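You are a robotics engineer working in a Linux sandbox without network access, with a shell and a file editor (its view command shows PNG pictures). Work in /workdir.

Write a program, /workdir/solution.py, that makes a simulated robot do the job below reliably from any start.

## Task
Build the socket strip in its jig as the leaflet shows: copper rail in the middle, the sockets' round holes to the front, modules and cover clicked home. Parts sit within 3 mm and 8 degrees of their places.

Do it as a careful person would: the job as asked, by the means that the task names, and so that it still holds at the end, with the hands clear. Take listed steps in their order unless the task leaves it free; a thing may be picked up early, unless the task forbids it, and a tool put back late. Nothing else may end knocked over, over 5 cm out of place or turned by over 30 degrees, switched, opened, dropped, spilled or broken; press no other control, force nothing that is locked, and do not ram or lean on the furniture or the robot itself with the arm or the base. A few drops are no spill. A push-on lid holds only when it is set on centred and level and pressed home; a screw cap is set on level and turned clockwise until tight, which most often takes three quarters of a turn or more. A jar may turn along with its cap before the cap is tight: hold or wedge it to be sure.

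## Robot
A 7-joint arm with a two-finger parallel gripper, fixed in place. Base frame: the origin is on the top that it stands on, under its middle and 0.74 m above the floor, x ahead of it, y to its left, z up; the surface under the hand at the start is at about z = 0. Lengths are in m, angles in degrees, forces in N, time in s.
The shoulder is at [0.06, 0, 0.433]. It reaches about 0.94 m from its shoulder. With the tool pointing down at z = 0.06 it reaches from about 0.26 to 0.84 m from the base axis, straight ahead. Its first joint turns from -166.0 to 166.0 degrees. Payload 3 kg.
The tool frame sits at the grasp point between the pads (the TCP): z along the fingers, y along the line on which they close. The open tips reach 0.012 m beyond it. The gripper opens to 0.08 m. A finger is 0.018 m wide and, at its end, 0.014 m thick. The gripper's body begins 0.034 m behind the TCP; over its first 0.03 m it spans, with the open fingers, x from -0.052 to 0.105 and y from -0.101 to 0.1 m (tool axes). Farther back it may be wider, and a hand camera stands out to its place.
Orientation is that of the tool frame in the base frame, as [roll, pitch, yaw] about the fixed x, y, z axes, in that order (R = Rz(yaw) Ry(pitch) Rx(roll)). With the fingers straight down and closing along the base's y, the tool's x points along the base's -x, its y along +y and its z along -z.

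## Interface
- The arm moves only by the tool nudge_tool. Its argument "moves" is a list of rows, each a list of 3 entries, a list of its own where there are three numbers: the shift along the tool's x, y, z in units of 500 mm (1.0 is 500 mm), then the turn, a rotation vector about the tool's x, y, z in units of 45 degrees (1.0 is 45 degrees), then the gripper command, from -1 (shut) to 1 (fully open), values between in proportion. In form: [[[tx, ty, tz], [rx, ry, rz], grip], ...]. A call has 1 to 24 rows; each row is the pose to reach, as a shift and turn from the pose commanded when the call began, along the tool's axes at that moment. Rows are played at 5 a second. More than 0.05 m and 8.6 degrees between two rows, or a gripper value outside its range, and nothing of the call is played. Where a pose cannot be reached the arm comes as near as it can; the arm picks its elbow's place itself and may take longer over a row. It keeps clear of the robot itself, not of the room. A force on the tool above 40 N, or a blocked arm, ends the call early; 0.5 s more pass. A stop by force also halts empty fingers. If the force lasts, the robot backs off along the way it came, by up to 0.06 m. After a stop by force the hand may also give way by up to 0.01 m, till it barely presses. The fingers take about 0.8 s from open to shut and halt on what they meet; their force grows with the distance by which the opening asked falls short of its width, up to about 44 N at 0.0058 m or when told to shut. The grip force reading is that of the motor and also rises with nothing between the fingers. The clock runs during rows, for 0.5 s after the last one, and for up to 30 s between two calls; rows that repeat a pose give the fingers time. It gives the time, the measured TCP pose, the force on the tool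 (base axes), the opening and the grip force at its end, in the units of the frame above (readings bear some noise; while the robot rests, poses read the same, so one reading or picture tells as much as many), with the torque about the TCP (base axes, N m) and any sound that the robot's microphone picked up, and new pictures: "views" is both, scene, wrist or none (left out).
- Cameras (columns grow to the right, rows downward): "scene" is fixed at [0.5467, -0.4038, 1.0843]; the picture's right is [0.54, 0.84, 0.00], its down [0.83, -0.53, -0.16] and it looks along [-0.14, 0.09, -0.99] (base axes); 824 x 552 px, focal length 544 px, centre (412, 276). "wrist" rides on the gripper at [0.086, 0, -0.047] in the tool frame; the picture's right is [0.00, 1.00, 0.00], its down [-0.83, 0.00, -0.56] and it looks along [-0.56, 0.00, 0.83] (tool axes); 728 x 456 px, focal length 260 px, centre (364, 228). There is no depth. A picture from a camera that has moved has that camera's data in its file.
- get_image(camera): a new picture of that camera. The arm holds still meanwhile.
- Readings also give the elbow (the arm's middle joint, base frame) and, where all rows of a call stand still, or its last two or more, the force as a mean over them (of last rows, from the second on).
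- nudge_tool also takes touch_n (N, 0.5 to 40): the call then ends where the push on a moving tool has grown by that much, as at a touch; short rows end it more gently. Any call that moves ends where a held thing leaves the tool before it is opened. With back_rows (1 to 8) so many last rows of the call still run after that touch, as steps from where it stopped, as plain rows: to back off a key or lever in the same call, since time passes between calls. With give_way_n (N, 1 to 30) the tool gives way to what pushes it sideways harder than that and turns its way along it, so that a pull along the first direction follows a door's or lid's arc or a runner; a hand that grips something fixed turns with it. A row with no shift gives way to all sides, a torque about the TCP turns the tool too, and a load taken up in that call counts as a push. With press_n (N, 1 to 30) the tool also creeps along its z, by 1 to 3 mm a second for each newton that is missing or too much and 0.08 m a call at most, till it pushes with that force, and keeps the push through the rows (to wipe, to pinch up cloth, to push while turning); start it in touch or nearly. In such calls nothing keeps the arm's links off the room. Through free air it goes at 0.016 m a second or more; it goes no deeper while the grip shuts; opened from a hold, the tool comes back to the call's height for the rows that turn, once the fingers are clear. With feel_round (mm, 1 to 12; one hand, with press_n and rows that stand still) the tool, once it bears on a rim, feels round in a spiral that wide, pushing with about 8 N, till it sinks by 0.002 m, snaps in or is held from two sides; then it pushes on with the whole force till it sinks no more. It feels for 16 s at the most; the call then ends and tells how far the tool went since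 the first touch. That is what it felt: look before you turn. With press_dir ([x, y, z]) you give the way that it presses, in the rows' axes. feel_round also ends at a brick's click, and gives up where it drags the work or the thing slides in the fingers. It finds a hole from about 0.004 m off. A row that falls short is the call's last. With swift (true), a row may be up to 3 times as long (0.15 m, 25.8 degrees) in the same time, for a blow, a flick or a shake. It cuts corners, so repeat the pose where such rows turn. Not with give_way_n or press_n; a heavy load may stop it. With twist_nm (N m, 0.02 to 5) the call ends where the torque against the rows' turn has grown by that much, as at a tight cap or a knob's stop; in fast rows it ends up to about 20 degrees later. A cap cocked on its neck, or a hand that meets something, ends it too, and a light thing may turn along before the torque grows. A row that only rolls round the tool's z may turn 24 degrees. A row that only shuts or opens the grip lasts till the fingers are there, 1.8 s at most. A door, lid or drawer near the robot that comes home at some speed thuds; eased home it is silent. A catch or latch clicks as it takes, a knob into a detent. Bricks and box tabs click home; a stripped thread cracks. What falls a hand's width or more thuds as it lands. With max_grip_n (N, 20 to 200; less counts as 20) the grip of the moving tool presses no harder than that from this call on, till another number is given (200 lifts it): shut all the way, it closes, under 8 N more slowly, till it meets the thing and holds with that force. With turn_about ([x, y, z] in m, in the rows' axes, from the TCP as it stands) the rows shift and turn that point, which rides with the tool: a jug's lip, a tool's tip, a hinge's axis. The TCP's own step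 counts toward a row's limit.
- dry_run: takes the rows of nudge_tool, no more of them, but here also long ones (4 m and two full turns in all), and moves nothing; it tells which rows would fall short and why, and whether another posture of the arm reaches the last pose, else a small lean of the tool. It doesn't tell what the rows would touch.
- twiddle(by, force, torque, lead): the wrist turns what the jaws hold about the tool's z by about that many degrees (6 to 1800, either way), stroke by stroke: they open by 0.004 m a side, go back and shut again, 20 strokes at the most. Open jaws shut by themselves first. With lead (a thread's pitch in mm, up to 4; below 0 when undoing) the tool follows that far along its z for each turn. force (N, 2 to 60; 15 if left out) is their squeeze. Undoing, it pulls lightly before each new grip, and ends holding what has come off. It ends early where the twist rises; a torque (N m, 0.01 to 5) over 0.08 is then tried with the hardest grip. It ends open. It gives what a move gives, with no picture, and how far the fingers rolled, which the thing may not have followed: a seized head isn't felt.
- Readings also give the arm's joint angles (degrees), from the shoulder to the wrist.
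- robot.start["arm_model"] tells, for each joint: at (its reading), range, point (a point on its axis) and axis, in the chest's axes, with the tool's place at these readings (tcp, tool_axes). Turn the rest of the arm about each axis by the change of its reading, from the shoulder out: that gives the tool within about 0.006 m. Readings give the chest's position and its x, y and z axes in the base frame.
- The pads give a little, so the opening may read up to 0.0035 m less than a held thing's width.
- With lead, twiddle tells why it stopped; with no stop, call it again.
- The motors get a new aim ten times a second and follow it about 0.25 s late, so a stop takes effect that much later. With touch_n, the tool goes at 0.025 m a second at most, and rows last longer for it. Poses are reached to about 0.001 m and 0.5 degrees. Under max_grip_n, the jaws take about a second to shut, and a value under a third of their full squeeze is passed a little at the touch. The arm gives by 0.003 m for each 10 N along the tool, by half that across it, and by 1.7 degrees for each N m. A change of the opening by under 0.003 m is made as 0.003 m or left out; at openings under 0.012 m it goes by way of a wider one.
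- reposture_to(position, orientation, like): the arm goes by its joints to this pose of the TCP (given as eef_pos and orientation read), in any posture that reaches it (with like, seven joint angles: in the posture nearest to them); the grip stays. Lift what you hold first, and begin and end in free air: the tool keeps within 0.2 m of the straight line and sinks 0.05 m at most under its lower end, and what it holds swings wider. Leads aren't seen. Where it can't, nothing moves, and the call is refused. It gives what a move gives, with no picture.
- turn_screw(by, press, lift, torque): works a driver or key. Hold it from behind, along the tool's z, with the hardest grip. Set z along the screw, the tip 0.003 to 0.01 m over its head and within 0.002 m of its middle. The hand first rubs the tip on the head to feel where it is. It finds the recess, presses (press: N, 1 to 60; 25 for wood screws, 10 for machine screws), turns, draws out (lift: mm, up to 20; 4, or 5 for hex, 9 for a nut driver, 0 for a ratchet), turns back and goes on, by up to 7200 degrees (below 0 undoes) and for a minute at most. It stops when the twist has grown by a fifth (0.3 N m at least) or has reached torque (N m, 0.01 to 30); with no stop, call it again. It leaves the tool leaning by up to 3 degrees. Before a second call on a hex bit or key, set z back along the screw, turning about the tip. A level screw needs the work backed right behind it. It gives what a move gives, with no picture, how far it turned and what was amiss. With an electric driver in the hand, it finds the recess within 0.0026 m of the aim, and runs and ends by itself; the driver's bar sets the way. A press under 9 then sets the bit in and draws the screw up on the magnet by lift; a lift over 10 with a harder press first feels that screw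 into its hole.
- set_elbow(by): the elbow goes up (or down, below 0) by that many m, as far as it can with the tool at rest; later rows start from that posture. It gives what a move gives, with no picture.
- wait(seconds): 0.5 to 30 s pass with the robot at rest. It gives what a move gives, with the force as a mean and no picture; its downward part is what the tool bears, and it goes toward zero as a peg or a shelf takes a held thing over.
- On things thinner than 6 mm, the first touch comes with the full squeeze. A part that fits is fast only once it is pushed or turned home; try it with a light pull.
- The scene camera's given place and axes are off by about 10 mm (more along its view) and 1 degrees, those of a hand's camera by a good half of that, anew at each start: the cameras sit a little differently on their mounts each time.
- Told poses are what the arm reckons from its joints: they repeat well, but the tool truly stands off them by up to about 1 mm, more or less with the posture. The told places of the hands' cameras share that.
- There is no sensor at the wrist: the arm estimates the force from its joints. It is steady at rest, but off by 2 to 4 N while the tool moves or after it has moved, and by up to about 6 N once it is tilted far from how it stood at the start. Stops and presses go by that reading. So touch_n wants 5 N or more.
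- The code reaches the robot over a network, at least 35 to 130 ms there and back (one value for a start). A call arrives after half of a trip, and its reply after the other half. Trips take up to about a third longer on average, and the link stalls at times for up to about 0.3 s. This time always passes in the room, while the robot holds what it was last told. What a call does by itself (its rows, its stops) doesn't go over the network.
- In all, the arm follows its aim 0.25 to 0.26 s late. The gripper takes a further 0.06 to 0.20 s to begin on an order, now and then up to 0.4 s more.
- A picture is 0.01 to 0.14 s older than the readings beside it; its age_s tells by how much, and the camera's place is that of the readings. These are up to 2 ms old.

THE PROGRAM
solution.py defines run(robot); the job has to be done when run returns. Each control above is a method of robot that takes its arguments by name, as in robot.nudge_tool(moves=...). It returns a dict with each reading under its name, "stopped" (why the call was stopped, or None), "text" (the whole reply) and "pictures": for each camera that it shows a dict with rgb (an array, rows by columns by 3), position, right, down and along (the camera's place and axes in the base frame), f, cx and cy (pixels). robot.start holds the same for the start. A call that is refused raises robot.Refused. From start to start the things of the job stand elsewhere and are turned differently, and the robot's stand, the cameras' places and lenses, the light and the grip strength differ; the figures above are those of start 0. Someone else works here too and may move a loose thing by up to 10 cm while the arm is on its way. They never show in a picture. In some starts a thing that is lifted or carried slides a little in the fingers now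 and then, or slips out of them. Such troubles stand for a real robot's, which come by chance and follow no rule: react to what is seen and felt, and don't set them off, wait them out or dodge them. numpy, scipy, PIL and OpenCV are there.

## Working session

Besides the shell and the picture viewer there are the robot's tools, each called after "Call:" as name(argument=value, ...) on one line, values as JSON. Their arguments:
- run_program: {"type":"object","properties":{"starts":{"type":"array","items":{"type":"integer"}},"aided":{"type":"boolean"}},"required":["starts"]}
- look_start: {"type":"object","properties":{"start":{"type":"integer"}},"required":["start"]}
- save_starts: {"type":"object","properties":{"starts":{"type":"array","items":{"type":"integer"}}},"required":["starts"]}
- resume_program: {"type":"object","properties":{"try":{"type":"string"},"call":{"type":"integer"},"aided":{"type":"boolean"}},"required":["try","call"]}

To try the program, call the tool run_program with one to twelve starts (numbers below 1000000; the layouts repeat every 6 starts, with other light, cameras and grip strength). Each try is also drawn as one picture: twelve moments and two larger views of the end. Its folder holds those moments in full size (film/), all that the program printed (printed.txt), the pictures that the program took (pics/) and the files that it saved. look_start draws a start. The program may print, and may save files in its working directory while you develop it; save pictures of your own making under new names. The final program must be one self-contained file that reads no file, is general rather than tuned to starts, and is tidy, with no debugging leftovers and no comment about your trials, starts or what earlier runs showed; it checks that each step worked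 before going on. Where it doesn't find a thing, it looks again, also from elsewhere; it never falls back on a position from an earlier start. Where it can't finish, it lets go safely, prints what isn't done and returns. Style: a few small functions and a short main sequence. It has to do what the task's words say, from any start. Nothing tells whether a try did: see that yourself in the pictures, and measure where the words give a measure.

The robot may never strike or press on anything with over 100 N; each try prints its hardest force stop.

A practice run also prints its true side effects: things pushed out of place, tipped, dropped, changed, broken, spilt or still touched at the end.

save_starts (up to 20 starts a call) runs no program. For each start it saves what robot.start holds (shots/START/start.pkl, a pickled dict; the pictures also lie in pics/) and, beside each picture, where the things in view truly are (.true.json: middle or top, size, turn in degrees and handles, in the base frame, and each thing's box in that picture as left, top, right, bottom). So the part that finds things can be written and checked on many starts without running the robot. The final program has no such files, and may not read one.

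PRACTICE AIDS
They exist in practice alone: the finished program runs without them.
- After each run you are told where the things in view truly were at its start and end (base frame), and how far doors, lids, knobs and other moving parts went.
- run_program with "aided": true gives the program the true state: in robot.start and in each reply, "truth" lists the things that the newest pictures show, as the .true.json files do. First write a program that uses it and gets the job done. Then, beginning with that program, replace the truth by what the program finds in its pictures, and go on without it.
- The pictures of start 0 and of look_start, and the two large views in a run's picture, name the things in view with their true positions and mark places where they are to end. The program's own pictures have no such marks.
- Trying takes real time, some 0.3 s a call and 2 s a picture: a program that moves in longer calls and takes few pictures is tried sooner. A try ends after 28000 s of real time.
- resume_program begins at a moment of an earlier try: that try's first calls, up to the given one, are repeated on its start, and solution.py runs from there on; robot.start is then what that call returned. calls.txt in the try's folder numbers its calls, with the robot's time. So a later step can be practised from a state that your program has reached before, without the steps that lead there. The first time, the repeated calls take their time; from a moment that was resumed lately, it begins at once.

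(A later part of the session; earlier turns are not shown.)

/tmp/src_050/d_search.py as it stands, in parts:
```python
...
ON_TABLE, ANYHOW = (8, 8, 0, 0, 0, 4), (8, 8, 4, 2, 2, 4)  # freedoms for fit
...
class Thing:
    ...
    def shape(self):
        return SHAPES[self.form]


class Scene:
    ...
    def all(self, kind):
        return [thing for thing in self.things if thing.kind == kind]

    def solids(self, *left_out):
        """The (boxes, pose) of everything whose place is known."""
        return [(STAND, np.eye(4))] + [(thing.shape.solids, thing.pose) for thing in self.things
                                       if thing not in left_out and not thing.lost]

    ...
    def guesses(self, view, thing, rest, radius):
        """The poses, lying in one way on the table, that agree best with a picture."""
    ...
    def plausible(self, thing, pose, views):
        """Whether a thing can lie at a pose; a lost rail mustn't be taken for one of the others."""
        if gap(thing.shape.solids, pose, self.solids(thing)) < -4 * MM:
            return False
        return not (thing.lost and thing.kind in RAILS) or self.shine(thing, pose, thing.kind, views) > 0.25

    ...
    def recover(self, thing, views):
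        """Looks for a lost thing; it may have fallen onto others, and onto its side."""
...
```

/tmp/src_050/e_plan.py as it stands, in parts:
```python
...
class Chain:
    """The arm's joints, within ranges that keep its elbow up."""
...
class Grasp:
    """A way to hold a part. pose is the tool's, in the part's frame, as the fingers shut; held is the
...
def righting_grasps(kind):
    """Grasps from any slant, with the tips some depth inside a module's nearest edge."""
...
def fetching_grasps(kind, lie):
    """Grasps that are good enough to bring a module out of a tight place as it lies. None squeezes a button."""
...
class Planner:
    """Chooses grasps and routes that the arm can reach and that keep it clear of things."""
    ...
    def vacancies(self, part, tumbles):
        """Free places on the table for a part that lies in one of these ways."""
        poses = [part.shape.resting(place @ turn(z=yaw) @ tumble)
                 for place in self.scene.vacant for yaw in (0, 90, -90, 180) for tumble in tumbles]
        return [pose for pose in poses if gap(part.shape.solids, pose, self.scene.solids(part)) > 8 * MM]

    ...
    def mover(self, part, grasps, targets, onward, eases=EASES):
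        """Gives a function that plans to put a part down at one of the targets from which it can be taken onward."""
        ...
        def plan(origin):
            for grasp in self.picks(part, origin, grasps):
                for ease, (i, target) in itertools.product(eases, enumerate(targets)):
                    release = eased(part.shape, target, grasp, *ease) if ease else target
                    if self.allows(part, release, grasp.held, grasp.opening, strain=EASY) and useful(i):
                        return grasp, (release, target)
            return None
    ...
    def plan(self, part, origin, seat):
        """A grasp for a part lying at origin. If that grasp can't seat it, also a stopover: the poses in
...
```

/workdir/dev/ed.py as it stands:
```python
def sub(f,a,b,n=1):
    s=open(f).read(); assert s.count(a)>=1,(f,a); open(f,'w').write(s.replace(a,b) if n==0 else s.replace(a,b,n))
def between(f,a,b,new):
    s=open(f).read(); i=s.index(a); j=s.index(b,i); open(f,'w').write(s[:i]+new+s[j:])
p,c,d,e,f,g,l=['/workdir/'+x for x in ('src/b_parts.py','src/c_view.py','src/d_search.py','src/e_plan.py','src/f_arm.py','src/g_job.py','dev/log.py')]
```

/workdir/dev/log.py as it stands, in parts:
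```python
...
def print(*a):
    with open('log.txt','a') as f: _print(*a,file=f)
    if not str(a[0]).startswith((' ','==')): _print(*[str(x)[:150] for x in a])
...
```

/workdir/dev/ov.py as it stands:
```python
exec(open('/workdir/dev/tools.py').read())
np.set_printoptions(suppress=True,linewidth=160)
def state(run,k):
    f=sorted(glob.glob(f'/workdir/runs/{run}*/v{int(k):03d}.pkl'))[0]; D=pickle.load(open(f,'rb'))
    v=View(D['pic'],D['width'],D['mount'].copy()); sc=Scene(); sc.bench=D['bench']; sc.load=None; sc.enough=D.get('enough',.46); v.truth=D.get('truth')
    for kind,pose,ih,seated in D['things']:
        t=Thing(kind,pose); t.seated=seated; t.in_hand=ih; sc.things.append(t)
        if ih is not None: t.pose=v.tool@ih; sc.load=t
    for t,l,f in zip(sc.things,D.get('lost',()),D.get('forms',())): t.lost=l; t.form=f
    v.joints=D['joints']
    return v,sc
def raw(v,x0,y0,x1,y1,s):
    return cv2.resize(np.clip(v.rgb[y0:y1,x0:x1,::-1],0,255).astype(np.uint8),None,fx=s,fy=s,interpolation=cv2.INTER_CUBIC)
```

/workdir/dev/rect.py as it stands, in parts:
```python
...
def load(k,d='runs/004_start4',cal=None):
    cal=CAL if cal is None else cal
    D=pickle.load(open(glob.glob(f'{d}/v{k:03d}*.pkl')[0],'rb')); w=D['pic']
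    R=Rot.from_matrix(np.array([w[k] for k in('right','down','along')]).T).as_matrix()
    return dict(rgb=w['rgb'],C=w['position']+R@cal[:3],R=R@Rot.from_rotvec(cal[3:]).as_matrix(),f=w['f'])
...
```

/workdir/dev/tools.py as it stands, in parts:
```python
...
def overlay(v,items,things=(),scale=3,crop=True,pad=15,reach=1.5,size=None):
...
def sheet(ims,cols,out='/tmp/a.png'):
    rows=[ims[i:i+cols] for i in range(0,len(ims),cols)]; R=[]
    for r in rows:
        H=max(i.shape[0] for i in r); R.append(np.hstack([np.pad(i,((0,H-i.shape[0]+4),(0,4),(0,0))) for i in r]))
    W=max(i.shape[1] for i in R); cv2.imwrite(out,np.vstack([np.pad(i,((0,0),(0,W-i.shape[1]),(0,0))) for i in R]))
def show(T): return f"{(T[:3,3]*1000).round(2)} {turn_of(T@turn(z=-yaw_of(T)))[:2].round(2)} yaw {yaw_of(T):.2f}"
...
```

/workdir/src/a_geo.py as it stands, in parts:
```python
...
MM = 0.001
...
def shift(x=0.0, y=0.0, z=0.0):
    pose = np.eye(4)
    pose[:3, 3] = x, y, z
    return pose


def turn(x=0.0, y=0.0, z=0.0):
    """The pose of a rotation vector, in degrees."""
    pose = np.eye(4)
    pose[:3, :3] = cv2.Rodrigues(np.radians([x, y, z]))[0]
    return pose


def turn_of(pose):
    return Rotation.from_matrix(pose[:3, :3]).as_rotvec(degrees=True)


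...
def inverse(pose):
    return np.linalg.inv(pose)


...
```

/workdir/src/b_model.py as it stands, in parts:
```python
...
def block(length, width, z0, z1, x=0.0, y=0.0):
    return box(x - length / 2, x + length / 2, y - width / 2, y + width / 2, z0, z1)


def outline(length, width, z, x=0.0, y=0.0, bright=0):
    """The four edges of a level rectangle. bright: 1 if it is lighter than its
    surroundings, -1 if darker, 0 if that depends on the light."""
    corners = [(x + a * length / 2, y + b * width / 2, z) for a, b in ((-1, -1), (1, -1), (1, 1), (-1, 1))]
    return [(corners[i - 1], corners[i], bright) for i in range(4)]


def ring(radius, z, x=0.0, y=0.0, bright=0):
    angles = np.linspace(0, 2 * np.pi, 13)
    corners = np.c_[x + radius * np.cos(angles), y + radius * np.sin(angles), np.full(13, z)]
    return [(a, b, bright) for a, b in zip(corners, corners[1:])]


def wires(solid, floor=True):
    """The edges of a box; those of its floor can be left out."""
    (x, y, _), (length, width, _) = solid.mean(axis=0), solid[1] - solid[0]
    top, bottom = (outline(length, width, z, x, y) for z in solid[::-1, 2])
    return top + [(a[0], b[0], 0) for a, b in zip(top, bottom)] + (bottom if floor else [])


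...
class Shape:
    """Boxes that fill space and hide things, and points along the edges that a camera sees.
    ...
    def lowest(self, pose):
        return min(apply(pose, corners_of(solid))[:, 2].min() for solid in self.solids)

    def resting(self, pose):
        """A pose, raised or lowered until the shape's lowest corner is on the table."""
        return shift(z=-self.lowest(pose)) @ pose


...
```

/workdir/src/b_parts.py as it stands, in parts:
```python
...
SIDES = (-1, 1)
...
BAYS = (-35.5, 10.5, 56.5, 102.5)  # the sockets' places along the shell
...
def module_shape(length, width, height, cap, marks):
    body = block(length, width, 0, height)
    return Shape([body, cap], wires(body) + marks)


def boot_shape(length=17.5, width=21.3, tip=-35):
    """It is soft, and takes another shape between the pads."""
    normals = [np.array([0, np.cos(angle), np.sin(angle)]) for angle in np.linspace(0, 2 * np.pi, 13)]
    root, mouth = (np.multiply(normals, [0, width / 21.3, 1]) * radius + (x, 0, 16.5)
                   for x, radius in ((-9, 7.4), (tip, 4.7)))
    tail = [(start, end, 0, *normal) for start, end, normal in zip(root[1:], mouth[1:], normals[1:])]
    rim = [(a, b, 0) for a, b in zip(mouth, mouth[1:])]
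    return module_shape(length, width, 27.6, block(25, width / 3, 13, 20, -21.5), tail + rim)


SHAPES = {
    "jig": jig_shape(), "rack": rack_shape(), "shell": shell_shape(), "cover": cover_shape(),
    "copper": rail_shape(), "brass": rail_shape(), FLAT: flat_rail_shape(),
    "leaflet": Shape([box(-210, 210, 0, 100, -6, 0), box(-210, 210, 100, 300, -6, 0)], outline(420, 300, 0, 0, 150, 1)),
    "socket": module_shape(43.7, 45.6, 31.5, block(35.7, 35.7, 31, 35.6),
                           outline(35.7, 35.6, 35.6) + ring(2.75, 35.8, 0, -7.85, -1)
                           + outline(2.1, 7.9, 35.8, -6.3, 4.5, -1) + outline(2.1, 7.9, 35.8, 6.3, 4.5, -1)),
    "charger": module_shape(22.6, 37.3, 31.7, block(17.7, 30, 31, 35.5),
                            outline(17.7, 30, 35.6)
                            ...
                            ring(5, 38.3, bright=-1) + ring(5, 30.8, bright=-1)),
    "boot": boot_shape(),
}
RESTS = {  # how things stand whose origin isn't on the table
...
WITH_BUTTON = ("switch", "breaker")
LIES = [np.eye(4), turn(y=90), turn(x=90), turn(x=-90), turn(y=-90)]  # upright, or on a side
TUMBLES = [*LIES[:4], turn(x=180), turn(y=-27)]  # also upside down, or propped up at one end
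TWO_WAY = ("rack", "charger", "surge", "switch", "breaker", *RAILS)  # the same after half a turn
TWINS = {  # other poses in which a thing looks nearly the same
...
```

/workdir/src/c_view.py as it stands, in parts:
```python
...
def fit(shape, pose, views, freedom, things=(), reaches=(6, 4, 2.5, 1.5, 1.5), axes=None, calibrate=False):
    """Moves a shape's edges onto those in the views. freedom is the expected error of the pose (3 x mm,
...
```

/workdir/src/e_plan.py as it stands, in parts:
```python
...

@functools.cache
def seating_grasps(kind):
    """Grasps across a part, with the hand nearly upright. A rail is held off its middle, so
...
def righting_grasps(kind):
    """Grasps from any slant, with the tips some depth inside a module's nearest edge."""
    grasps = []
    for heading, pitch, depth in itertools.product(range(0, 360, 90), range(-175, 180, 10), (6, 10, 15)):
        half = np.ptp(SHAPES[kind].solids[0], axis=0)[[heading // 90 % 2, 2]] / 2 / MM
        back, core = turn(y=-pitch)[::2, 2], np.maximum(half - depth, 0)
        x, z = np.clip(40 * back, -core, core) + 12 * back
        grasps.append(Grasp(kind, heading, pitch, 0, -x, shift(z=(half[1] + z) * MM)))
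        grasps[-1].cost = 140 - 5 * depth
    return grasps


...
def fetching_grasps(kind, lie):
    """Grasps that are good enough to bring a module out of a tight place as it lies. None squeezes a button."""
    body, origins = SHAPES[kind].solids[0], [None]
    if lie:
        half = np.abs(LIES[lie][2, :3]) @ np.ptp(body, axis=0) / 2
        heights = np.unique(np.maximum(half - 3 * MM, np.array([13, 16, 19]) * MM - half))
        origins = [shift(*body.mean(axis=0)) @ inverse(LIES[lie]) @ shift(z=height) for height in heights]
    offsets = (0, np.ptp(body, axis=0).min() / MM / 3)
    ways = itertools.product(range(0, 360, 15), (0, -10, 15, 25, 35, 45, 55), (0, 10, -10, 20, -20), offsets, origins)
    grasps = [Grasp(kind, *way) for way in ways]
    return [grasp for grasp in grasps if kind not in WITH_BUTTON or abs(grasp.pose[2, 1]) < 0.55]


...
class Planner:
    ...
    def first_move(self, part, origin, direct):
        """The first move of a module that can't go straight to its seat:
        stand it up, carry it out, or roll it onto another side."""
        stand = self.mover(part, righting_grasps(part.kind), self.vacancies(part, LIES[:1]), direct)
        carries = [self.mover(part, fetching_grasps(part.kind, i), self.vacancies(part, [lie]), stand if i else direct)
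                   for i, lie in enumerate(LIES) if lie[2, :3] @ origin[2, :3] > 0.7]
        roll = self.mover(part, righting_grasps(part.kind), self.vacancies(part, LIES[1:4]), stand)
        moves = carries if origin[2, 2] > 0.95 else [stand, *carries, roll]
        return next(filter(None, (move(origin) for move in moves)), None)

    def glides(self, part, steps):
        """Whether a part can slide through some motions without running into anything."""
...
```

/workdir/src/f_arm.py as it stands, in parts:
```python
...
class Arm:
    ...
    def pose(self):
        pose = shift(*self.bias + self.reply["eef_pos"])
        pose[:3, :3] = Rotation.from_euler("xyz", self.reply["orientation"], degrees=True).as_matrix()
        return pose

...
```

```bash
cd /workdir && cat > /tmp/t1.py <<'EOF'
exec(open('/workdir/dev/ov.py').read())
S=[state('050_start100',k) for k in (37,38,39)]
sc=S[-1][1]; views=[s[0] for s in S][::-1]
t=[x for x in sc.things if x.lost][0]; print(t.kind,show(t.pose))
T=shift(.287,.049,.0356)@turn(z=-123)@turn(x=180)
for yaw in (0,90,180,270):
    p,s=fit(t.shape,T@turn(z=yaw),views,ANYHOW,sc.solids(t)); print(show(p),s, t.shape.lowest(p), sc.plausible(t,p,views))
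ims=[overlay(v,[(t.shape,p)],sc.solids(t),size=(450,450),pad=25) for v in views]
S2=[state('050_start100',k) for k in (41,42,43)]
T2=shift(.2997,.0486,.0347)@turn(z=-103)@turn(x=180)
ims+=[overlay(v,[(t.shape,T2)],sc.solids(t),size=(450,450),pad=25) for v,_ in S2]
sheet(ims,3)
rests=[shift(z=level*MM)@t.shape.resting(tb) for tb in TUMBLES for level in (0,11)]
for r in rests:
    for g in sc.guesses(views[0],t,r,.4):
        p,s=fit(t.shape,g,views,ANYHOW,sc.solids(t)); print(turn_of(r).round(),show(p),round(s,2))
EOF
python /tmp/t1.py
```

```text
socket [219.29   1.62   0.  ] [0. 0.] yaw 28.60
[286.46  47.62  35.03] [ -97.55 -151.19] yaw -122.83 0.574564824871933 -0.0012709553602795395 True
[286.31  47.89  38.15] [-148.32   98.26] yaw 146.46 0.426413680928586 0.0013384125413934064 True
[286.46  47.62  35.03] [ -97.55 -151.19] yaw 57.17 0.5745648248718734 -0.0012709553602835363 True
[286.31  47.89  38.15] [-148.32   98.26] yaw -33.54 0.4264136809281135 0.0013384125414017262 True
[0. 0. 0.] [282.68  40.93   2.14] [0.86 0.33] yaw 155.22 0.18
[0. 0. 0.] [283.09  40.41   3.43] [ 0.92 -0.34] yaw 62.33 0.15
[0. 0. 0.] [288.27  38.52   0.15] [ 0.19 -0.1 ] yaw -45.45 0.12
[0. 0. 0.] [288.44  37.54  -1.01] [ 0.63 -0.61] yaw 42.47 0.12
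[0. 0. 0.] [281.91  38.13   8.61] [0.67 0.42] yaw 155.33 0.17
[0. 0. 0.] [282.81  38.39  10.83] [-0.13  0.57] yaw -119.38 0.17
[0. 0. 0.] [282.11  38.24  10.85] [ 0.44 -0.29] yaw 136.79 0.14
[0. 0. 0.] [283.03  39.79   9.62] [ 0.73 -0.56] yaw 45.25 0.14
[ 0. 90.  0.] [276.    31.09  18.14] [-95.11 -14.43] yaw 140.86 0.4
[ 0. 90.  0.] [ 549.27 -181.24   24.79] [83.76 36.17] yaw -42.07 0.68
[ 0. 90.  0.] [ 552.36 -144.41   22.62] [ 88.32 -12.34] yaw -95.53 0.3
[ 0. 90.  0.] [ 538.81 -142.37   20.82] [90.02 -1.74] yaw -79.05 0.26
[ 0. 90.  0.] [ 539.84 -177.76   32.69] [ 84.85 -33.61] yaw -133.66 0.63
[ 0. 90.  0.] [276.25  19.81  34.23] [-95.37 -20.02] yaw 146.53 0.24
[ 0. 90.  0.] [ 539.19 -142.15   32.73] [88.53 -6.9 ] yaw -88.52 0.28
[ 0. 90.  0.] [ 540.65 -203.85   32.93] [-85.   -31.26] yaw 126.85 0.45
[90.  0.  0.] [275.81  29.97  23.38] [-75.4   47.34] yaw 147.60 0.42
[90.  0.  0.] [ 549.38 -173.85   24.46] [89.21 -3.22] yaw -0.63 0.61
[90.  0.  0.] [ 550.08 -144.03   22.91] [ 87.37 -16.75] yaw -10.80 0.29
[90.  0.  0.] [ 549.14 -205.81   22.64] [-89.55 -10.55] yaw -173.10 0.4
[90.  0.  0.] [ 537.78 -176.84   34.04] [89.66 -0.61] yaw 0.13 0.58
[90.  0.  0.] [275.03  20.87  31.53] [-75.15  49.21] yaw 146.95 0.26
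[90.  0.  0.] [ 539.26 -141.85   32.96] [ 86.98 -16.44] yaw -10.70 0.3
[90.  0.  0.] [ 524.35 -137.58   33.93] [ 86.54 -20.24] yaw -13.29 0.24
[-90.  -0.  -0.] [275.81  29.97  23.38] [-75.4   47.34] yaw -32.40 0.42
[-90.  -0.  -0.] [ 548.78 -173.42   24.58] [89.83 -0.18] yaw -178.74 0.64
[-90.  -0.  -0.] [ 550.08 -144.03   22.91] [ 87.37 -16.75] yaw 169.20 0.29
[-90.  -0.  -0.] [ 538.84 -141.2    22.3 ] [ 86.77 -22.45] yaw 165.46 0.25
[-90.  -0.  -0.] [ 537.78 -176.84   34.04] [89.66 -0.61] yaw -179.87 0.58
[-90.  -0.  -0.] [275.03  20.87  31.53] [-75.15  49.21] yaw -33.05 0.26
[-90.  -0.  -0.] [ 524.41 -137.47   33.66] [ 86.58 -20.36] yaw 166.69 0.23
[-90.  -0.  -0.] [ 539.72 -141.62   33.32] [ 85.78 -19.48] yaw 167.19 0.29
[180.   0.   0.] [284.64  44.35  34.9 ] [-161.27   78.71] yaw 153.99 0.29
[180.   0.   0.] [285.99  44.7   30.83] [ -92.5 -153.1] yaw 58.86 0.32
[180.   0.   0.] [282.72  42.88  32.6 ] [-137.41  115.52] yaw -40.05 0.2
[180.   0.   0.] [283.19  44.55  32.3 ] [112.84 139.37] yaw 51.00 0.24
[180.   0.   0.] [281.05  34.22  45.57] [161.94 -78.53] yaw -25.87 0.17
[180.   0.   0.] [281.59  33.36  46.71] [ -86.13 -157.5 ] yaw 61.32 0.15
[180.   0.   0.] [ 567.77 -190.69   44.95] [179.84  -2.8 ] yaw 179.11 0.48
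[180.   0.   0.] [ 548.19 -184.97   47.36] [ -1.12 179.12] yaw -89.64 0.49
[  0. -27.   0.] [279.63  35.11   7.62] [-23.96  12.47] yaw -116.21 0.21
[  0. -27.   0.] [271.95  45.29   8.21] [12.53 22.7 ] yaw 151.47 0.16
[  0. -27.   0.] [271.16  17.74   8.47] [-23.01  14.2 ] yaw -116.63 0.13
[  0. -27.   0.] [ 395.62 -220.21    7.66] [-26.17  -1.46] yaw -84.36 0.19
[  0. -27.   0.] [288.77  46.54  20.82] [ 23.49 -12.51] yaw 60.70 0.21
[  0. -27.   0.] [270.    40.25  20.84] [13.15 23.17] yaw 150.52 0.15
[  0. -27.   0.] [ 540.53 -203.17   16.95] [-26.41  -1.01] yaw -88.80 0.45
[  0. -27.   0.] [281.33  34.66  17.99] [-23.73  13.57] yaw -116.94 0.2
```

View /tmp/a.png

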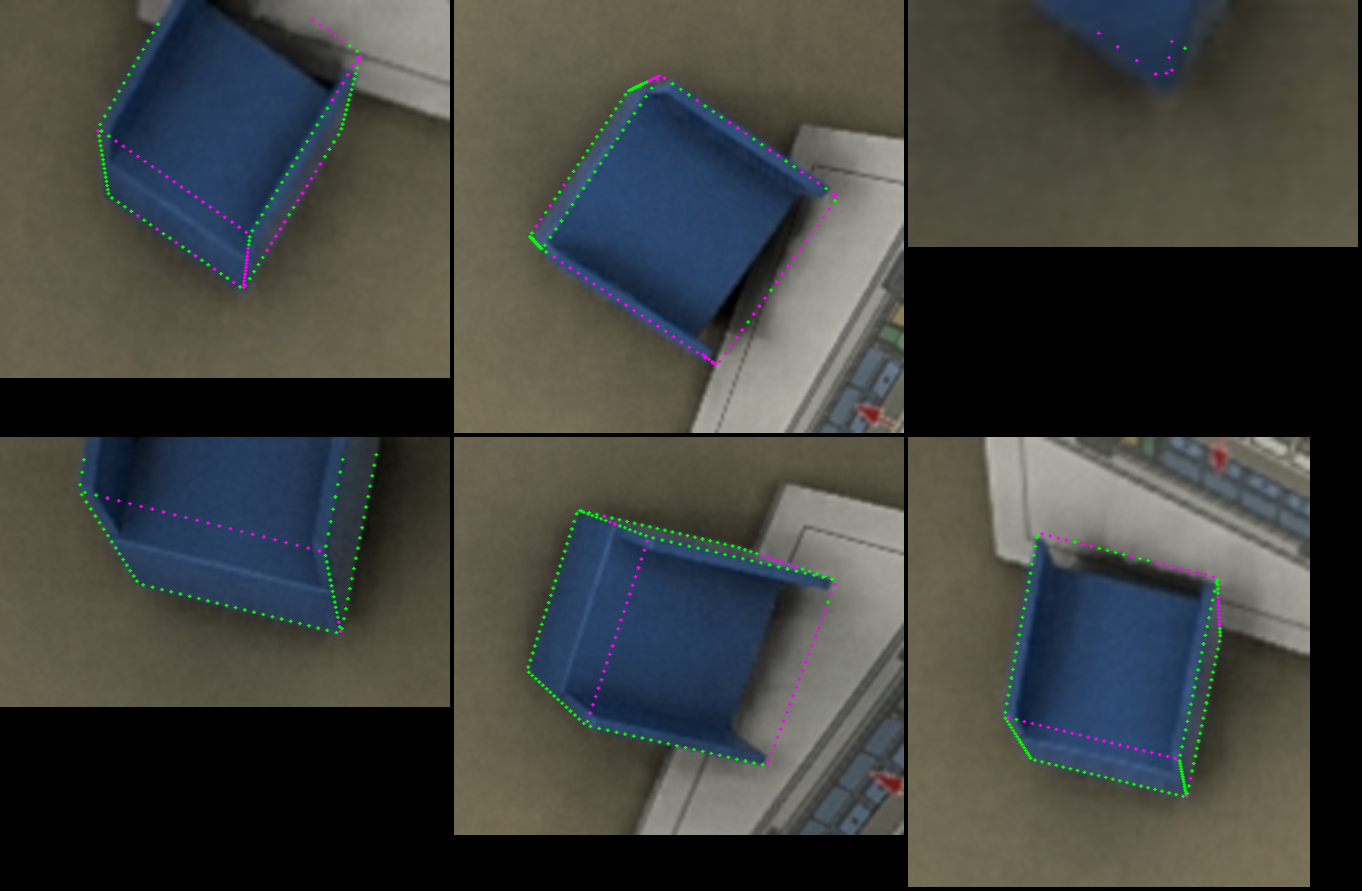

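```bash
cd /workdir && cat > /tmp/t2.py <<'EOF'
exec(open('/workdir/dev/ov.py').read())
S=[state('050_start100',k) for k in (37,38,39)]; S2=[state('050_start100',k) for k in (41,42,43)]
sc=S[-1][1]; t=[x for x in sc.things if x.lost][0]
def make(w,h):
    body=block(43.7,45.6,0,31.5); tunnel=wires(block(43.7,w,0,h))
    marks=outline(35.7, 35.6, 35.6) + ring(2.75, 35.8, 0, -7.85, -1)+ outline(2.1, 7.9, 35.8, -6.3, 4.5, -1) + outline(2.1, 7.9, 35.8, 6.3, 4.5, -1)
    return Shape([body,block(35.7,35.7,31,35.6)],wires(body,floor=False)+outline(43.7,45.6,0)[1::2]+tunnel[:8]+tunnel[9::2]+marks)
T=shift(.287,.049,.0356)@turn(z=-123)@turn(x=180);T2=shift(.2997,.0486,.0347)@turn(z=-103)@turn(x=180)
for w in (38,39,40,41):
    print(w,[ (h,*(round(fit(make(w,h),P,[s[0] for s in SS],ANYHOW,sc.solids(t))[1],2) for P,SS in ((T,S),(T2,S2)))) for h in (12,13,14,15,16,17,18,19,20,21,22)])
EOF
python /tmp/t2.py 2>&1 | sed 's/np.float64//g'
```

```text
38 [(12, (0.51), (0.55)), (13, (0.52), (0.56)), (14, (0.51), (0.56)), (15, (0.5), (0.54)), (16, (0.49), (0.54)), (17, (0.49), (0.54)), (18, (0.5), (0.52)), (19, (0.49), (0.51)), (20, (0.48), (0.5)), (21, (0.47), (0.49)), (22, (0.45), (0.49))]
39 [(12, (0.59), (0.61)), (13, (0.59), (0.62)), (14, (0.59), (0.62)), (15, (0.59), (0.61)), (16, (0.58), (0.6)), (17, (0.57), (0.6)), (18, (0.57), (0.58)), (19, (0.57), (0.57)), (20, (0.57), (0.56)), (21, (0.56), (0.56)), (22, (0.54), (0.55))]
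40 [(12, (0.67), (0.68)), (13, (0.68), (0.7)), (14, (0.68), (0.7)), (15, (0.68), (0.68)), (16, (0.67), (0.67)), (17, (0.64), (0.67)), (18, (0.65), (0.66)), (19, (0.65), (0.64)), (20, (0.65), (0.63)), (21, (0.63), (0.62)), (22, (0.62), (0.62))]
41 [(12, (0.68), (0.67)), (13, (0.68), (0.69)), (14, (0.68), (0.68)), (15, (0.68), (0.67)), (16, (0.66), (0.66)), (17, (0.64), (0.66)), (18, (0.65), (0.64)), (19, (0.65), (0.63)), (20, (0.64), (0.62)), (21, (0.62), (0.61)), (22, (0.61), (0.6))]
```

```bash
cd /workdir && cp -r src /tmp/src_052 && python - <<'EOF'
exec(open('dev/ed.py').read())
sub(p,'''def boot_shape(''','''def socket_shape():
    """A tunnel for the rails runs through its foot."""
    body, tunnel = block(43.7, 45.6, 0, 31.5), wires(block(43.7, 40.5, 0, 13.5))
    edges = wires(body, floor=False) + outline(43.7, 45.6, 0)[1::2] + tunnel[:8] + tunnel[9::2]
    edges += outline(35.7, 35.6, 35.6) + ring(2.75, 35.8, 0, -7.85, -1)
    edges += [edge for side in SIDES for edge in outline(2.1, 7.9, 35.8, 6.3 * side, 4.5, -1)]
    return Shape([body, block(35.7, 35.7, 31, 35.6)], edges)


def boot_shape(''')
between(p,'''    "socket": module_shape(''','''    "charger": module_shape(''','')
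sub(p,'''    "boot": boot_shape(),
''','''    "socket": socket_shape(), "boot": boot_shape(),
''')
EOF
cat > /tmp/t3.py <<'EOF'
exec(open('/workdir/dev/ov.py').read())
import re
OLD=module_shape(43.7, 45.6, 31.5, block(35.7, 35.7, 31, 35.6),outline(35.7, 35.6, 35.6) + ring(2.75, 35.8, 0, -7.85, -1)+ outline(2.1, 7.9, 35.8, -6.3, 4.5, -1) + outline(2.1, 7.9, 35.8, 6.3, 4.5, -1)); NEW=SHAPES['socket']
R={'find':[],'load':[],'sits':[]}
for d in sorted(glob.glob('/workdir/runs/050_*')):
    L=open(d+'/log.txt').read().split('\n'); k=None; cur=''
    for i,l in enumerate(L):
        if l.startswith('=='): cur=l.split()[1]
        if m:=re.match(r'  look v(\d+)',l): k=int(m[1])
        if cur!='socket': continue
        what=l.split()[0] if l.split() else ''
        if what not in R: continue
        v,sc=state(os.path.basename(d),k)
        if what=='load': t=sc.load; P=t.pose; fr=(1,.5,.5,.3,.3,.5); kw=dict(reaches=(5,3,1.5,1.5),axes=v.tool)
        elif what=='find':
            m=re.search(r'\] \(([-\d.]+),([-\d.]+),([-\d.]+)\) yaw ([-\d.]+) tilt ([\d.]+)',l)
            if float(m[5])>1: continue
            P=shift(float(m[1])*MM,float(m[2])*MM)@turn(z=float(m[4])); t=min(sc.all('socket'),key=lambda t:np.linalg.norm(t.pose-P)); fr=ON_TABLE; kw=dict(things=sc.solids(t))
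        else:
            t=[x for x in sc.all('socket') if not x.seated and abs(x.pose[2,3]-.012)<.002]
            if not t: continue
            t=t[0]; P=t.pose; fr=(2,2,2,1,1,1); kw=dict(things=sc.solids(t))
        a,sa=fit(OLD,P,[v],fr,**kw); b,sb=fit(NEW,P,[v],fr,**kw); D=inverse(a)@b
        tw=[max(fit(S,P@turn(z=y),[v],fr,**kw)[1] for y in (90,180,270)) for S in (OLD,NEW)] if what=='find' else [0,0]
        R[what].append([sa,sb,sa-tw[0],sb-tw[1],*D[:3,3]*1000,*turn_of(D)])
for k,r in R.items():
    r=np.array(r); print(k,len(r)); print(' mean',r.mean(0).round(2)); print(' min ',r.min(0).round(2)); print(' max ',r.max(0).round(2))
EOF
time python /tmp/t3.py
```

```text
find 90
 mean [ 0.64  0.68  0.11  0.1   0.03 -0.   -0.   -0.    0.    0.02]
 min  [ 0.49  0.53  0.08  0.08 -0.13 -0.02 -0.   -0.   -0.   -0.14]
 max  [0.79 0.8  0.14 0.14 0.43 0.02 0.   0.   0.   0.15]
load 48
 mean [ 0.58  0.62  0.58  0.62  0.23 -0.   -0.07 -0.01 -0.04 -0.  ]
 min  [ 0.2   0.2   0.2   0.2   0.02 -0.04 -0.32 -0.04 -0.11 -0.16]
 max  [ 0.69  0.72  0.69  0.72  0.98  0.29 -0.01  0.08 -0.01  0.04]
sits 47
 mean [ 0.69  0.7   0.69  0.7  -0.02 -0.01 -0.   -0.01  0.06 -0.  ]
 min  [ 0.58  0.6   0.58  0.6  -0.23 -0.14 -0.21 -0.24 -0.   -0.08]
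 max  [0.81 0.81 0.81 0.81 0.22 0.07 0.12 0.12 0.6  0.04]
real	0m42.073s
user	0m42.066s
sys	0m0.116s
```

```bash
cd /workdir && sed -i 's/R\[what\].append(\[sa,sb,sa-tw\[0\],sb-tw\[1\],\*D\[:3,3\]\*1000,\*turn_of(D)\])/R[what].append([sa,sb,sa-tw[0],sb-tw[1],*D[:3,3]*1000,*turn_of(D),(inverse(P)@a)[0,3]*1000,(inverse(P)@b)[0,3]*1000]); what=="load" and print(d[-3:],k,np.round(R[what][-1],2)[[0,1,4,-2,-1]],np.sign(v.tool[0,0]))/' /tmp/t3.py && python /tmp/t3.py; grep -c "socket: it" runs/0{47,50}_*/log.txt | grep -v ":0"
```

```text
100 26 [ 0.2   0.2   0.98 -0.16  0.82] -1.0
100 30 [0.55 0.58 0.22 0.63 0.85] -1.0
100 34 [0.55 0.59 0.26 0.4  0.67] -1.0
101 27 [ 0.57  0.61  0.17 -0.11  0.06] -1.0
101 31 [ 0.54  0.58  0.19 -0.25 -0.06] -1.0
101 35 [0.53 0.57 0.22 0.69 0.91] -1.0
101 39 [0.55 0.58 0.21 0.03 0.24] -1.0
107 26 [0.6  0.64 0.16 0.52 0.68] -1.0
107 30 [0.61 0.65 0.2  0.55 0.75] -1.0
107 34 [0.61 0.66 0.19 0.28 0.47] -1.0
107 38 [ 0.65  0.66  0.19 -0.    0.19] -1.0
t91 25 [0.56 0.64 0.02 0.58 0.6 ] -1.0
t91 28 [ 0.57  0.63  0.17 -0.17  0.  ] 1.0
t91 31 [0.61 0.64 0.21 0.75 0.97] -1.0
t91 34 [0.61 0.63 0.2  0.7  0.9 ] -1.0
t92 32 [0.58 0.61 0.15 0.28 0.44] -1.0
t92 36 [ 0.61  0.64  0.18 -0.05  0.13] -1.0
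t92 40 [0.61 0.64 0.2  0.01 0.21] -1.0
t92 44 [0.62 0.63 0.19 0.24 0.43] -1.0
t93 26 [ 0.59  0.63  0.19 -0.5  -0.31] -1.0
t93 29 [0.57 0.63 0.14 0.59 0.74] -1.0
t93 41 [0.58 0.63 0.19 0.32 0.51] -1.0
t93 45 [ 0.6   0.63  0.06 -0.43 -0.37] -1.0
t94 26 [0.57 0.62 0.28 0.4  0.68] -1.0
t94 30 [0.6  0.62 0.31 0.29 0.6 ] -1.0
t94 34 [0.58 0.62 0.35 0.76 1.11] -1.0
t94 38 [0.58 0.61 0.24 0.54 0.79] -1.0
t95 26 [0.65 0.69 0.33 1.   1.33] -1.0
t95 30 [0.68 0.69 0.29 0.04 0.33] -1.0
t95 34 [ 0.66  0.68  0.22 -0.1   0.12] -1.0
t95 38 [ 0.69  0.69  0.15 -0.12  0.03] -1.0
t96 25 [0.63 0.67 0.18 0.41 0.59] -1.0
t96 28 [0.61 0.65 0.2  0.53 0.73] -1.0
t96 31 [0.62 0.7  0.07 0.8  0.86] -1.0
t96 35 [0.6  0.63 0.24 0.58 0.82] -1.0
t97 25 [ 0.63  0.7   0.1  -0.14 -0.04] -1.0
t97 28 [0.65 0.72 0.11 0.71 0.82] -1.0
t97 31 [0.62 0.66 0.28 0.22 0.5 ] 1.0
t97 34 [ 0.63  0.67  0.15 -0.31 -0.17] 1.0
t98 26 [0.55 0.58 0.2  0.39 0.59] -1.0
t98 36 [0.5  0.52 0.39 0.35 0.74] -1.0
t98 45 [0.53 0.57 0.4  0.26 0.66] -1.0
t98 49 [0.58 0.58 0.24 0.6  0.84] -1.0
t99 26 [ 0.5   0.54  0.26 -0.26  0.  ] -1.0
t99 30 [0.55 0.61 0.19 1.51 1.69] -1.0
t99 31 [0.54 0.6  0.19 0.06 0.26] -1.0
t99 36 [0.48 0.53 0.45 0.52 0.97] -1.0
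t99 40 [0.53 0.55 0.28 0.27 0.54] -1.0
find 90
 mean [ 0.64  0.68  0.11  0.1   0.03 -0.   -0.   -0.    0.    0.02 -0.    0.03]
 min  [ 0.49  0.53  0.08  0.08 -0.13 -0.02 -0.   -0.   -0.   -0.14 -0.23 -0.11]
 max  [0.79 0.8  0.14 0.14 0.43 0.02 0.   0.   0.   0.15 0.19 0.48]
load 48
 mean [ 0.58  0.62  0.58  0.62  0.23 -0.   -0.07 -0.01 -0.04 -0.    0.3   0.53]
 min  [ 0.2   0.2   0.2   0.2   0.02 -0.04 -0.32 -0.04 -0.11 -0.16 -0.5  -0.37]
 max  [ 0.69  0.72  0.69  0.72  0.98  0.29 -0.01  0.08 -0.01  0.04  1.51  1.69]
sits 47
 mean [ 0.69  0.7   0.69  0.7  -0.02 -0.01 -0.   -0.01  0.06 -0.    0.13  0.11]
 min  [ 0.58  0.6   0.58  0.6  -0.23 -0.14 -0.21 -0.24 -0.   -0.08 -2.44 -2.44]
 max  [0.81 0.81 0.81 0.81 0.22 0.07 0.12 0.12 0.6  0.04 1.3  1.34]
runs/047_start85/log.txt:1
runs/050_start99/log.txt:1
```

```bash
cd /workdir && awk '/== socket/{n++} n==1' runs/050_start96/log.txt | cut -c1-170 | head -40; python - <<'EOF'
import glob,re,numpy as np
R=[]
for d in sorted(glob.glob('/workdir/runs/0[45][70]_*')):
    cur='';seq=[]
    for l in open(d+'/log.txt'):
        if l.startswith('=='): cur=l.split()[1]
        if cur!='socket': continue
        m=re.match(r'    move (\w+) \[(.*?)\] t\d+ F\[(.*?)\]',l)
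        if m and m[1]=='push_home': seq.append([*map(float,m[2].split()),*map(float,m[3].split(','))])
        elif seq: R.append(np.r_[np.array(seq[-1])-seq[0],len(seq)]); seq=[]
R=np.array(R); print(len(R),R.mean(0).round(2),R.std(0).round(2))
EOF
```

```text
== socket real 703s
  plan socket (50.4,-295.3,0.0) yaw -14.8 tilt 0.0 (180, 0, 0, 0)  2.5 0s
    swing [-61.  29.   0. 156.  -1.  -5. -53.] off 9.0 z73 t175 F[1.0, 0.6, 1.2] w0.0 g24.9
    swing [-92.  28.  -0. 166.   0. -14. -77.] off 4.0 z75 t177 F[1.3, 0.4, 0.0] w0.0 g25.3
    move grip [ 0.5 -0.1  0.1 -0.   0.   0.4] t179 F[0.9, -0.1, 0.4] w67.7 g0.0
  look v24 bias [ 1.2 -0.2  0.4]
  find socket [(0.7, 0.7)] (51.3,-295.1,-0.0) yaw -14.8 tilt 0.0 [ 0.8  0.4 -0.   0.  -0.  -0.1] 2s
    move settle [-0.5  0.5 -0.2  0.1  0.   0.1] t182 F[0.1, 0.3, -0.1] w57.8 g0.0
    move settle [-0.5  0.5 -0.2  0.1  0.   0.1] t182 F[0.0, 0.3, -0.2] w57.8 g0.2
    move settle [ 0.2 -0.4  0.   0.1  0.   0.1] t184 F[0.4, 0.3, 0.4] w57.8 g0.0
    move take [ 0.5 -0.1 -0.1  0.1  0.   0.1] t186 F[0.7, 0.2, 1.8] w57.8 g0.0
    move grip [ 0.4  0.  -0.2  0.1  0.   0.1] t187 F[1.7, 0.2, 1.6] w45.2 g34.4
    move take [-0.4 -0.6  0.1  0.  -0.   0.1] t189 F[0.6, -0.1, 0.3] w45.2 g35.6
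    swing [-60.  26.  -1. 159.  -1.  -4. -52.] off 1.0 z86 t191 F[-0.2, -0.4, 0.1] w45.2 g34.7
    swing [-29.  24.  -0. 151.  -0.   5. -30.] off 1.0 z107 t192 F[1.1, -0.8, 0.3] w45.2 g35.0
    swing [-29.  28.  -0. 150.  -0.   3. -30.] off 1.0 z87 t193 F[1.7, 0.8, 1.1] w45.2 g35.2
  look v25 bias [ 1.7 -0.4  0. ]
  load [ 0.4 -0.2 -0.2  0.1  0.1 -0. ] 0.63 [(0.63, [0.5, -0.2, -0.2, 0.1, 0.1, -0.0])]
  base [-0.  -0.1 -0.   0.  -0.   0. ] 0.8
    move settle [-0.2 -0.3 -0.1  0.1 -0.   0.2] t195 F[2.1, -0.1, 1.6] w45.2 g34.9
    move push_home [-0.4  0.1 -0.9  0.1 -0.   0.2] t197 F[0.4, 1.3, 3.3] w45.2 g35.2
    move push_home [-0.5 -0.  -2.3  0.1 -0.   0.2] t198 F[-0.4, 1.9, 7.3] w45.2 g34.9
    move push_home [-0.8 -0.3 -2.8  0.  -0.1  0.1] t198 F[1.4, 3.0, 9.9] w45.2 g35.3
    move push_home [-0.8 -0.3 -4.4  0.  -0.1  0.1] t199 F[0.6, 3.2, 13.1] w45.2 g34.8
    move push_home [-0.7 -0.2 -2.8  0.  -0.1  0.1] t200 F[0.9, 2.7, 9.1] w45.2 g34.9 heard=snap
    move grip [-0.6 -0.2 -2.7  0.   0.1  0.2] t202 F[1.4, 0.3, 1.6] w58.4 g0.0
    move let_go [ 0.1 -0.5 -0.   0.  -0.   0.2] t203 F[-0.2, 0.8, -0.9] w58.4 g0.1
  look v26 bias [ 1.3 -0.1  0.3]
  base [-0.5 -0.2 -0.   0.   0.  -0.1] 0.73
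  sits socket [ 1.1  0.1  0.3 -0.  -0.   0. ] 0.72
150 [-0.21 -0.04 -1.79 -0.03 -0.01 -0.02 -0.79  1.01  5.51  5.69] [0.44 0.21 1.92 0.12 0.15 0.13 1.5  1.34 3.08 0.56]
```

```bash
cd /workdir && cat > /tmp/t4.py <<'EOF'
exec(open('/workdir/dev/ov.py').read())
import re
def make(w,h):
    body=block(43.7,45.6,0,31.5); tunnel=wires(block(43.7,w,0,h))
    marks=outline(35.7, 35.6, 35.6) + ring(2.75, 35.8, 0, -7.85, -1)+ outline(2.1, 7.9, 35.8, -6.3, 4.5, -1) + outline(2.1, 7.9, 35.8, 6.3, 4.5, -1)
    return Shape([body,block(35.7,35.7,31,35.6)],wires(body,floor=False)+outline(43.7,45.6,0)[1::2]+tunnel[:8]+tunnel[9::2]+marks)
V=[]
for d in sorted(glob.glob('/workdir/runs/050_*')):
    L=open(d+'/log.txt').read().split('\n'); k=None; cur=''
    for i,l in enumerate(L):
        if l.startswith('=='): cur=l.split()[1]
        if m:=re.match(r'  look v(\d+)',l): k=int(m[1])
        if cur=='socket' and l.startswith('  load'):
            v,sc=state(os.path.basename(d),k); V.append((v,sc.load.pose))
for w in (40,40.5):
  for h in (12.5,13,13.5,14,14.5,15):
    S=make(w,h); R=[]
    for v,P in V:
        b,s=fit(S,P,[v],(1,.5,.5,.3,.3,.5),reaches=(5,3,1.5,1.5),axes=v.tool); R.append([s,*(inverse(P)@b)[:3,3]*1000])
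    print(w,h,np.mean(R,0).round(3),np.std(R,0).round(2))
sheet([overlay(v,[(make(40.5,13.5),P)],size=(450,400)) for v,P in V[3:40:7]],3)
EOF
python /tmp/t4.py
```

```text
40 12.5 [ 0.578  0.316 -0.027 -0.226] [0.07 0.4  0.23 0.28]
40 13 [ 0.581  0.365 -0.025 -0.244] [0.07 0.4  0.23 0.28]
40 13.5 [ 0.616  0.494 -0.023 -0.279] [0.08 0.41 0.24 0.29]
40 14 [ 0.645  0.288 -0.033 -0.213] [0.08 0.4  0.24 0.29]
40 14.5 [ 0.599  0.128 -0.04  -0.166] [0.07 0.39 0.24 0.28]
40 15 [ 0.568  0.278 -0.033 -0.21 ] [0.07 0.39 0.23 0.29]
40.5 12.5 [ 0.578  0.341 -0.016 -0.237] [0.07 0.41 0.24 0.29]
40.5 13 [ 0.581  0.39  -0.016 -0.253] [0.07 0.4  0.24 0.28]
40.5 13.5 [ 0.617  0.525 -0.018 -0.292] [0.08 0.42 0.24 0.29]
40.5 14 [ 0.644  0.318 -0.017 -0.226] [0.08 0.41 0.24 0.3 ]
40.5 14.5 [ 0.597  0.172 -0.017 -0.184] [0.08 0.4  0.24 0.29]
40.5 15 [ 0.568  0.314 -0.017 -0.225] [0.07 0.39 0.24 0.29]
```

View /tmp/a.png

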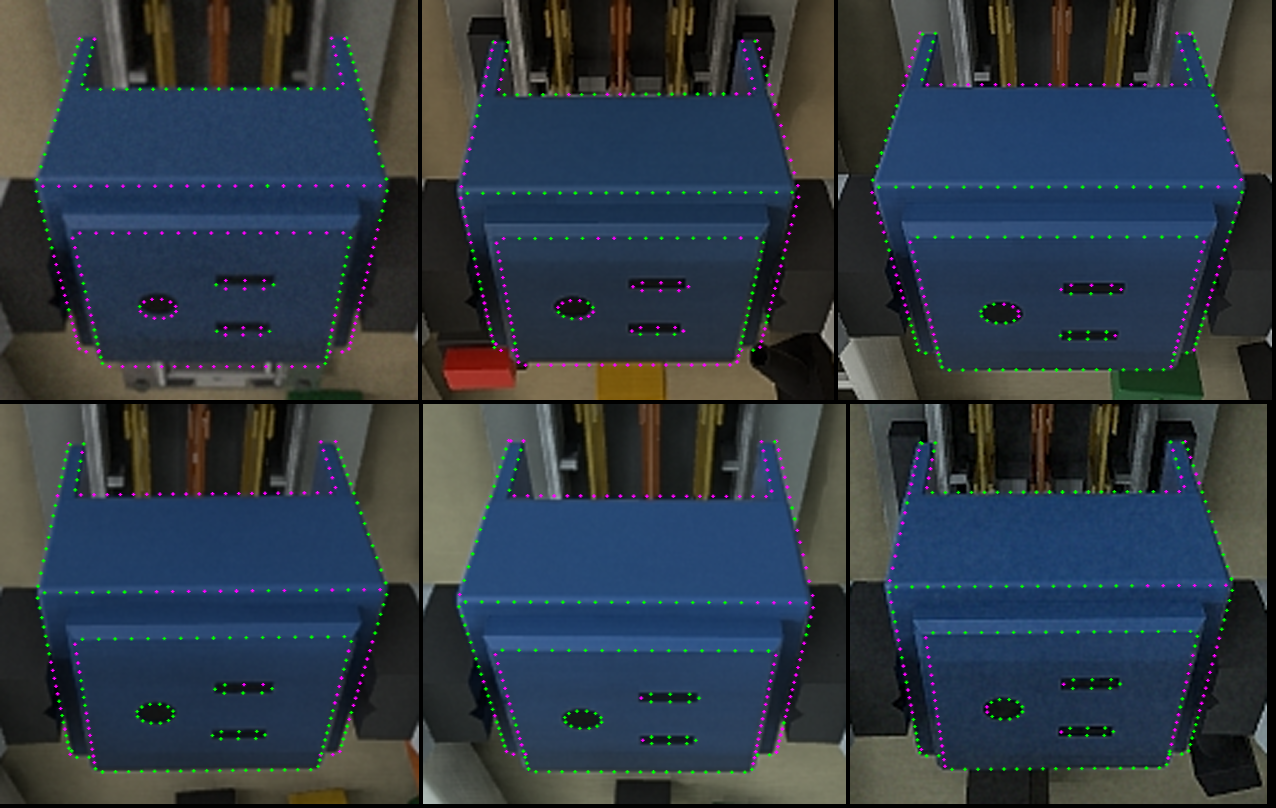

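```bash
cd /workdir && python - <<'EOF'
exec(open('dev/ed.py').read())
sub(p,'block(43.7, 40.5, 0, 13.5)','block(43.7, 40.2, 0, 14)')
between(p,'LIES = [','TWO_WAY =','''LIES = [np.eye(4), turn(y=90), turn(x=90), turn(x=-90), turn(y=-90), turn(x=180)]  # upright, on a side, upside down
TUMBLES = [*LIES[:4], LIES[5], turn(y=-27)]  # also propped up at one end
''')
sub(e,'''@functools.cache
def seating_grasps(''','''def sound(kind, grasps):
    """The grasps that neither squeeze a button nor reach into a socket's tunnel."""
    if kind == "socket":
        return [grasp for grasp in grasps if abs(grasp.pose[0, 1]) < 0.55 or grasp.pose[2, 3] > 12 * MM]
    return [grasp for grasp in grasps if kind not in WITH_BUTTON or abs(grasp.pose[2, 1]) < 0.55]


@functools.cache
def seating_grasps(''')
sub(e,'''        grasps[-1].cost = 140 - 5 * depth
    return grasps
''','''        grasps[-1].cost = 140 - 5 * depth
    return sound(kind, grasps)
''')
sub(e,'''out of a tight place as it lies. None squeezes a button."""''','''out of a tight place as it lies."""''')
sub(e,'''    grasps = [Grasp(kind, *way) for way in ways]
    return [grasp for grasp in grasps if kind not in WITH_BUTTON or abs(grasp.pose[2, 1]) < 0.55]
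''','''    return sound(kind, [Grasp(kind, *way) for way in ways])
''')
between(e,'''        carries = [self.mover(''','''        moves = carries if''','''        roll = self.mover(part, righting_grasps(part.kind), self.vacancies(part, LIES[1:4]), stand)
        carries = [self.mover(part, fetching_grasps(part.kind, i), self.vacancies(part, [lie]), onward)
                   for i, (lie, onward) in enumerate(zip(LIES, [direct, *[stand] * 4, roll]))
                   if lie[2, :3] @ origin[2, :3] > 0.7]
''')
EOF
cat > /tmp/t5.py <<'EOF'
exec(open('/workdir/dev/ov.py').read())
import time
_gi=Grasp.__init__
def _g(s,k,*w): _gi(s,k,*w); s.way=tuple(int(x) for x in w[:4])
Grasp.__init__=_g
for ks in ((37,38,39),(41,42,43)):
    S=[state('050_start100',k) for k in ks]; sc=S[-1][1]; views=[s[0] for s in S][::-1]
    D=pickle.load(open(f'/workdir/runs/050_start100/v{ks[-1]:03d}.pkl','rb')); sc.vacant=D['vacant']
    t=[x for x in sc.things if x.lost][0]
    t0=time.time(); print(sc.recover(t,views),show(t.pose),fit(t.shape,t.pose,views,ANYHOW,sc.solids(t))[1],time.time()-t0)
    pl=Planner(Chain(pickle.load(open('/workdir/runs/050_start100/start.pkl','rb'))),sc)
    seat=sc.all('shell')[0].pose@shift(BAYS[3]*MM,0,.004)
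    for i in range(4):
        t0=time.time()
        for pl.margin in (2.5*MM,1.2*MM):
            r=pl.plan(t,t.pose,seat)
            if r: break
        print('  plan',r and (r[0].way,r[1] and show(r[1][1])),pl.margin,round(time.time()-t0))
        if not r or r[1] is None: break
        t.pose=r[1][1]
EOF
python /tmp/t5.py
```

```text
True [286.51  47.89  34.7 ] [ 97.22 151.4 ] yaw 57.29 0.6761474126737415 18.602498769760132
  plan ((180, 0, -20, 10), '[ 261.18 -302.3    35.6 ] [ 22.98 178.53] yaw 82.67') 0.0025 22
  plan ((180, 0, 0, 0), '[ 261.18 -302.3    35.6 ] [ 22.98 178.53] yaw 82.67') 0.0025 26
  plan ((180, 0, 0, 0), '[ 261.18 -302.3    35.6 ] [ 22.98 178.53] yaw 82.67') 0.0025 25
  plan ((180, 0, 0, 0), '[ 261.18 -302.3    35.6 ] [ 22.98 178.53] yaw 82.67') 0.0025 24
True [299.83  49.19  34.9 ] [ 40.25 175.37] yaw -102.93 0.7083082621628973 19.228578805923462
  plan ((180, 55, 0, 0), '[ 261.18 -302.3    35.6 ] [ 22.98 178.53] yaw -97.33') 0.0025 23
  plan ((180, 0, 0, 0), '[ 261.18 -302.3    35.6 ] [ 22.98 178.53] yaw 82.67') 0.0025 25
  plan ((180, 0, 0, 0), '[ 261.18 -302.3    35.6 ] [ 22.98 178.53] yaw 82.67') 0.0025 26
  plan ((180, 0, 0, 0), '[ 261.18 -302.3    35.6 ] [ 22.98 178.53] yaw 82.67') 0.0025 26
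```

```bash
cd /workdir && python - <<'EOF'
exec(open('dev/ed.py').read())
sub(e,'''        moves = carries if origin[2, 2] > 0.95 else [stand, *carries, roll]
''','''        up = origin[2, 2]
        moves = carries if up > 0.95 else [stand, *carries, roll] if up > -0.7 else [stand, roll, *carries]
''')
EOF
python /tmp/t5.py; python dev/res.py 050_start100 37 /tmp/body2.py; cat /tmp/body2.py
```

```text
True [286.51  47.89  34.7 ] [ 97.22 151.4 ] yaw 57.29 0.6761474126737415 16.31980848312378
  plan ((180, 0, -20, 10), '[ 261.18 -302.3    35.6 ] [ 22.98 178.53] yaw 82.67') 0.0025 21
  plan ((0, 165, 0, 9), '[ 261.18 -302.3    21.85] [-31.35 103.45] yaw -48.95') 0.0025 13
  plan ((0, 75, 0, 23), '[ 261.18 -302.3     0.  ] [-0. -0.] yaw 82.67') 0.0025 5
  plan ((180, 0, 0, 0), None) 0.0025 0
True [299.83  49.19  34.9 ] [ 40.25 175.37] yaw -102.93 0.7083082621628973 17.783774852752686
  plan ((180, 55, 0, 0), '[ 261.18 -302.3    35.6 ] [ 22.98 178.53] yaw -97.33') 0.0025 24
  plan ((0, 165, 0, 9), '[ 261.18 -302.3    21.85] [-31.35 103.45] yaw -48.95') 0.0025 14
  plan ((0, 75, 0, 23), '[ 261.18 -302.3     0.  ] [-0. -0.] yaw 82.67') 0.0025 5
  plan ((180, 0, 0, 0), None) 0.0025 0
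try 050_start100 call 241

def run(robot):
    job=restore(robot); job.arm.opening=job.arm.width; job.arm.look()
    for t in job.scene.all('socket'):
        if t.pose[2,3]>.008: t.seated=True
    try: job.install('socket',shift(.1025,0,.004))
    except Failure as e: print('Stopped',e)
    job.stand_down()
```

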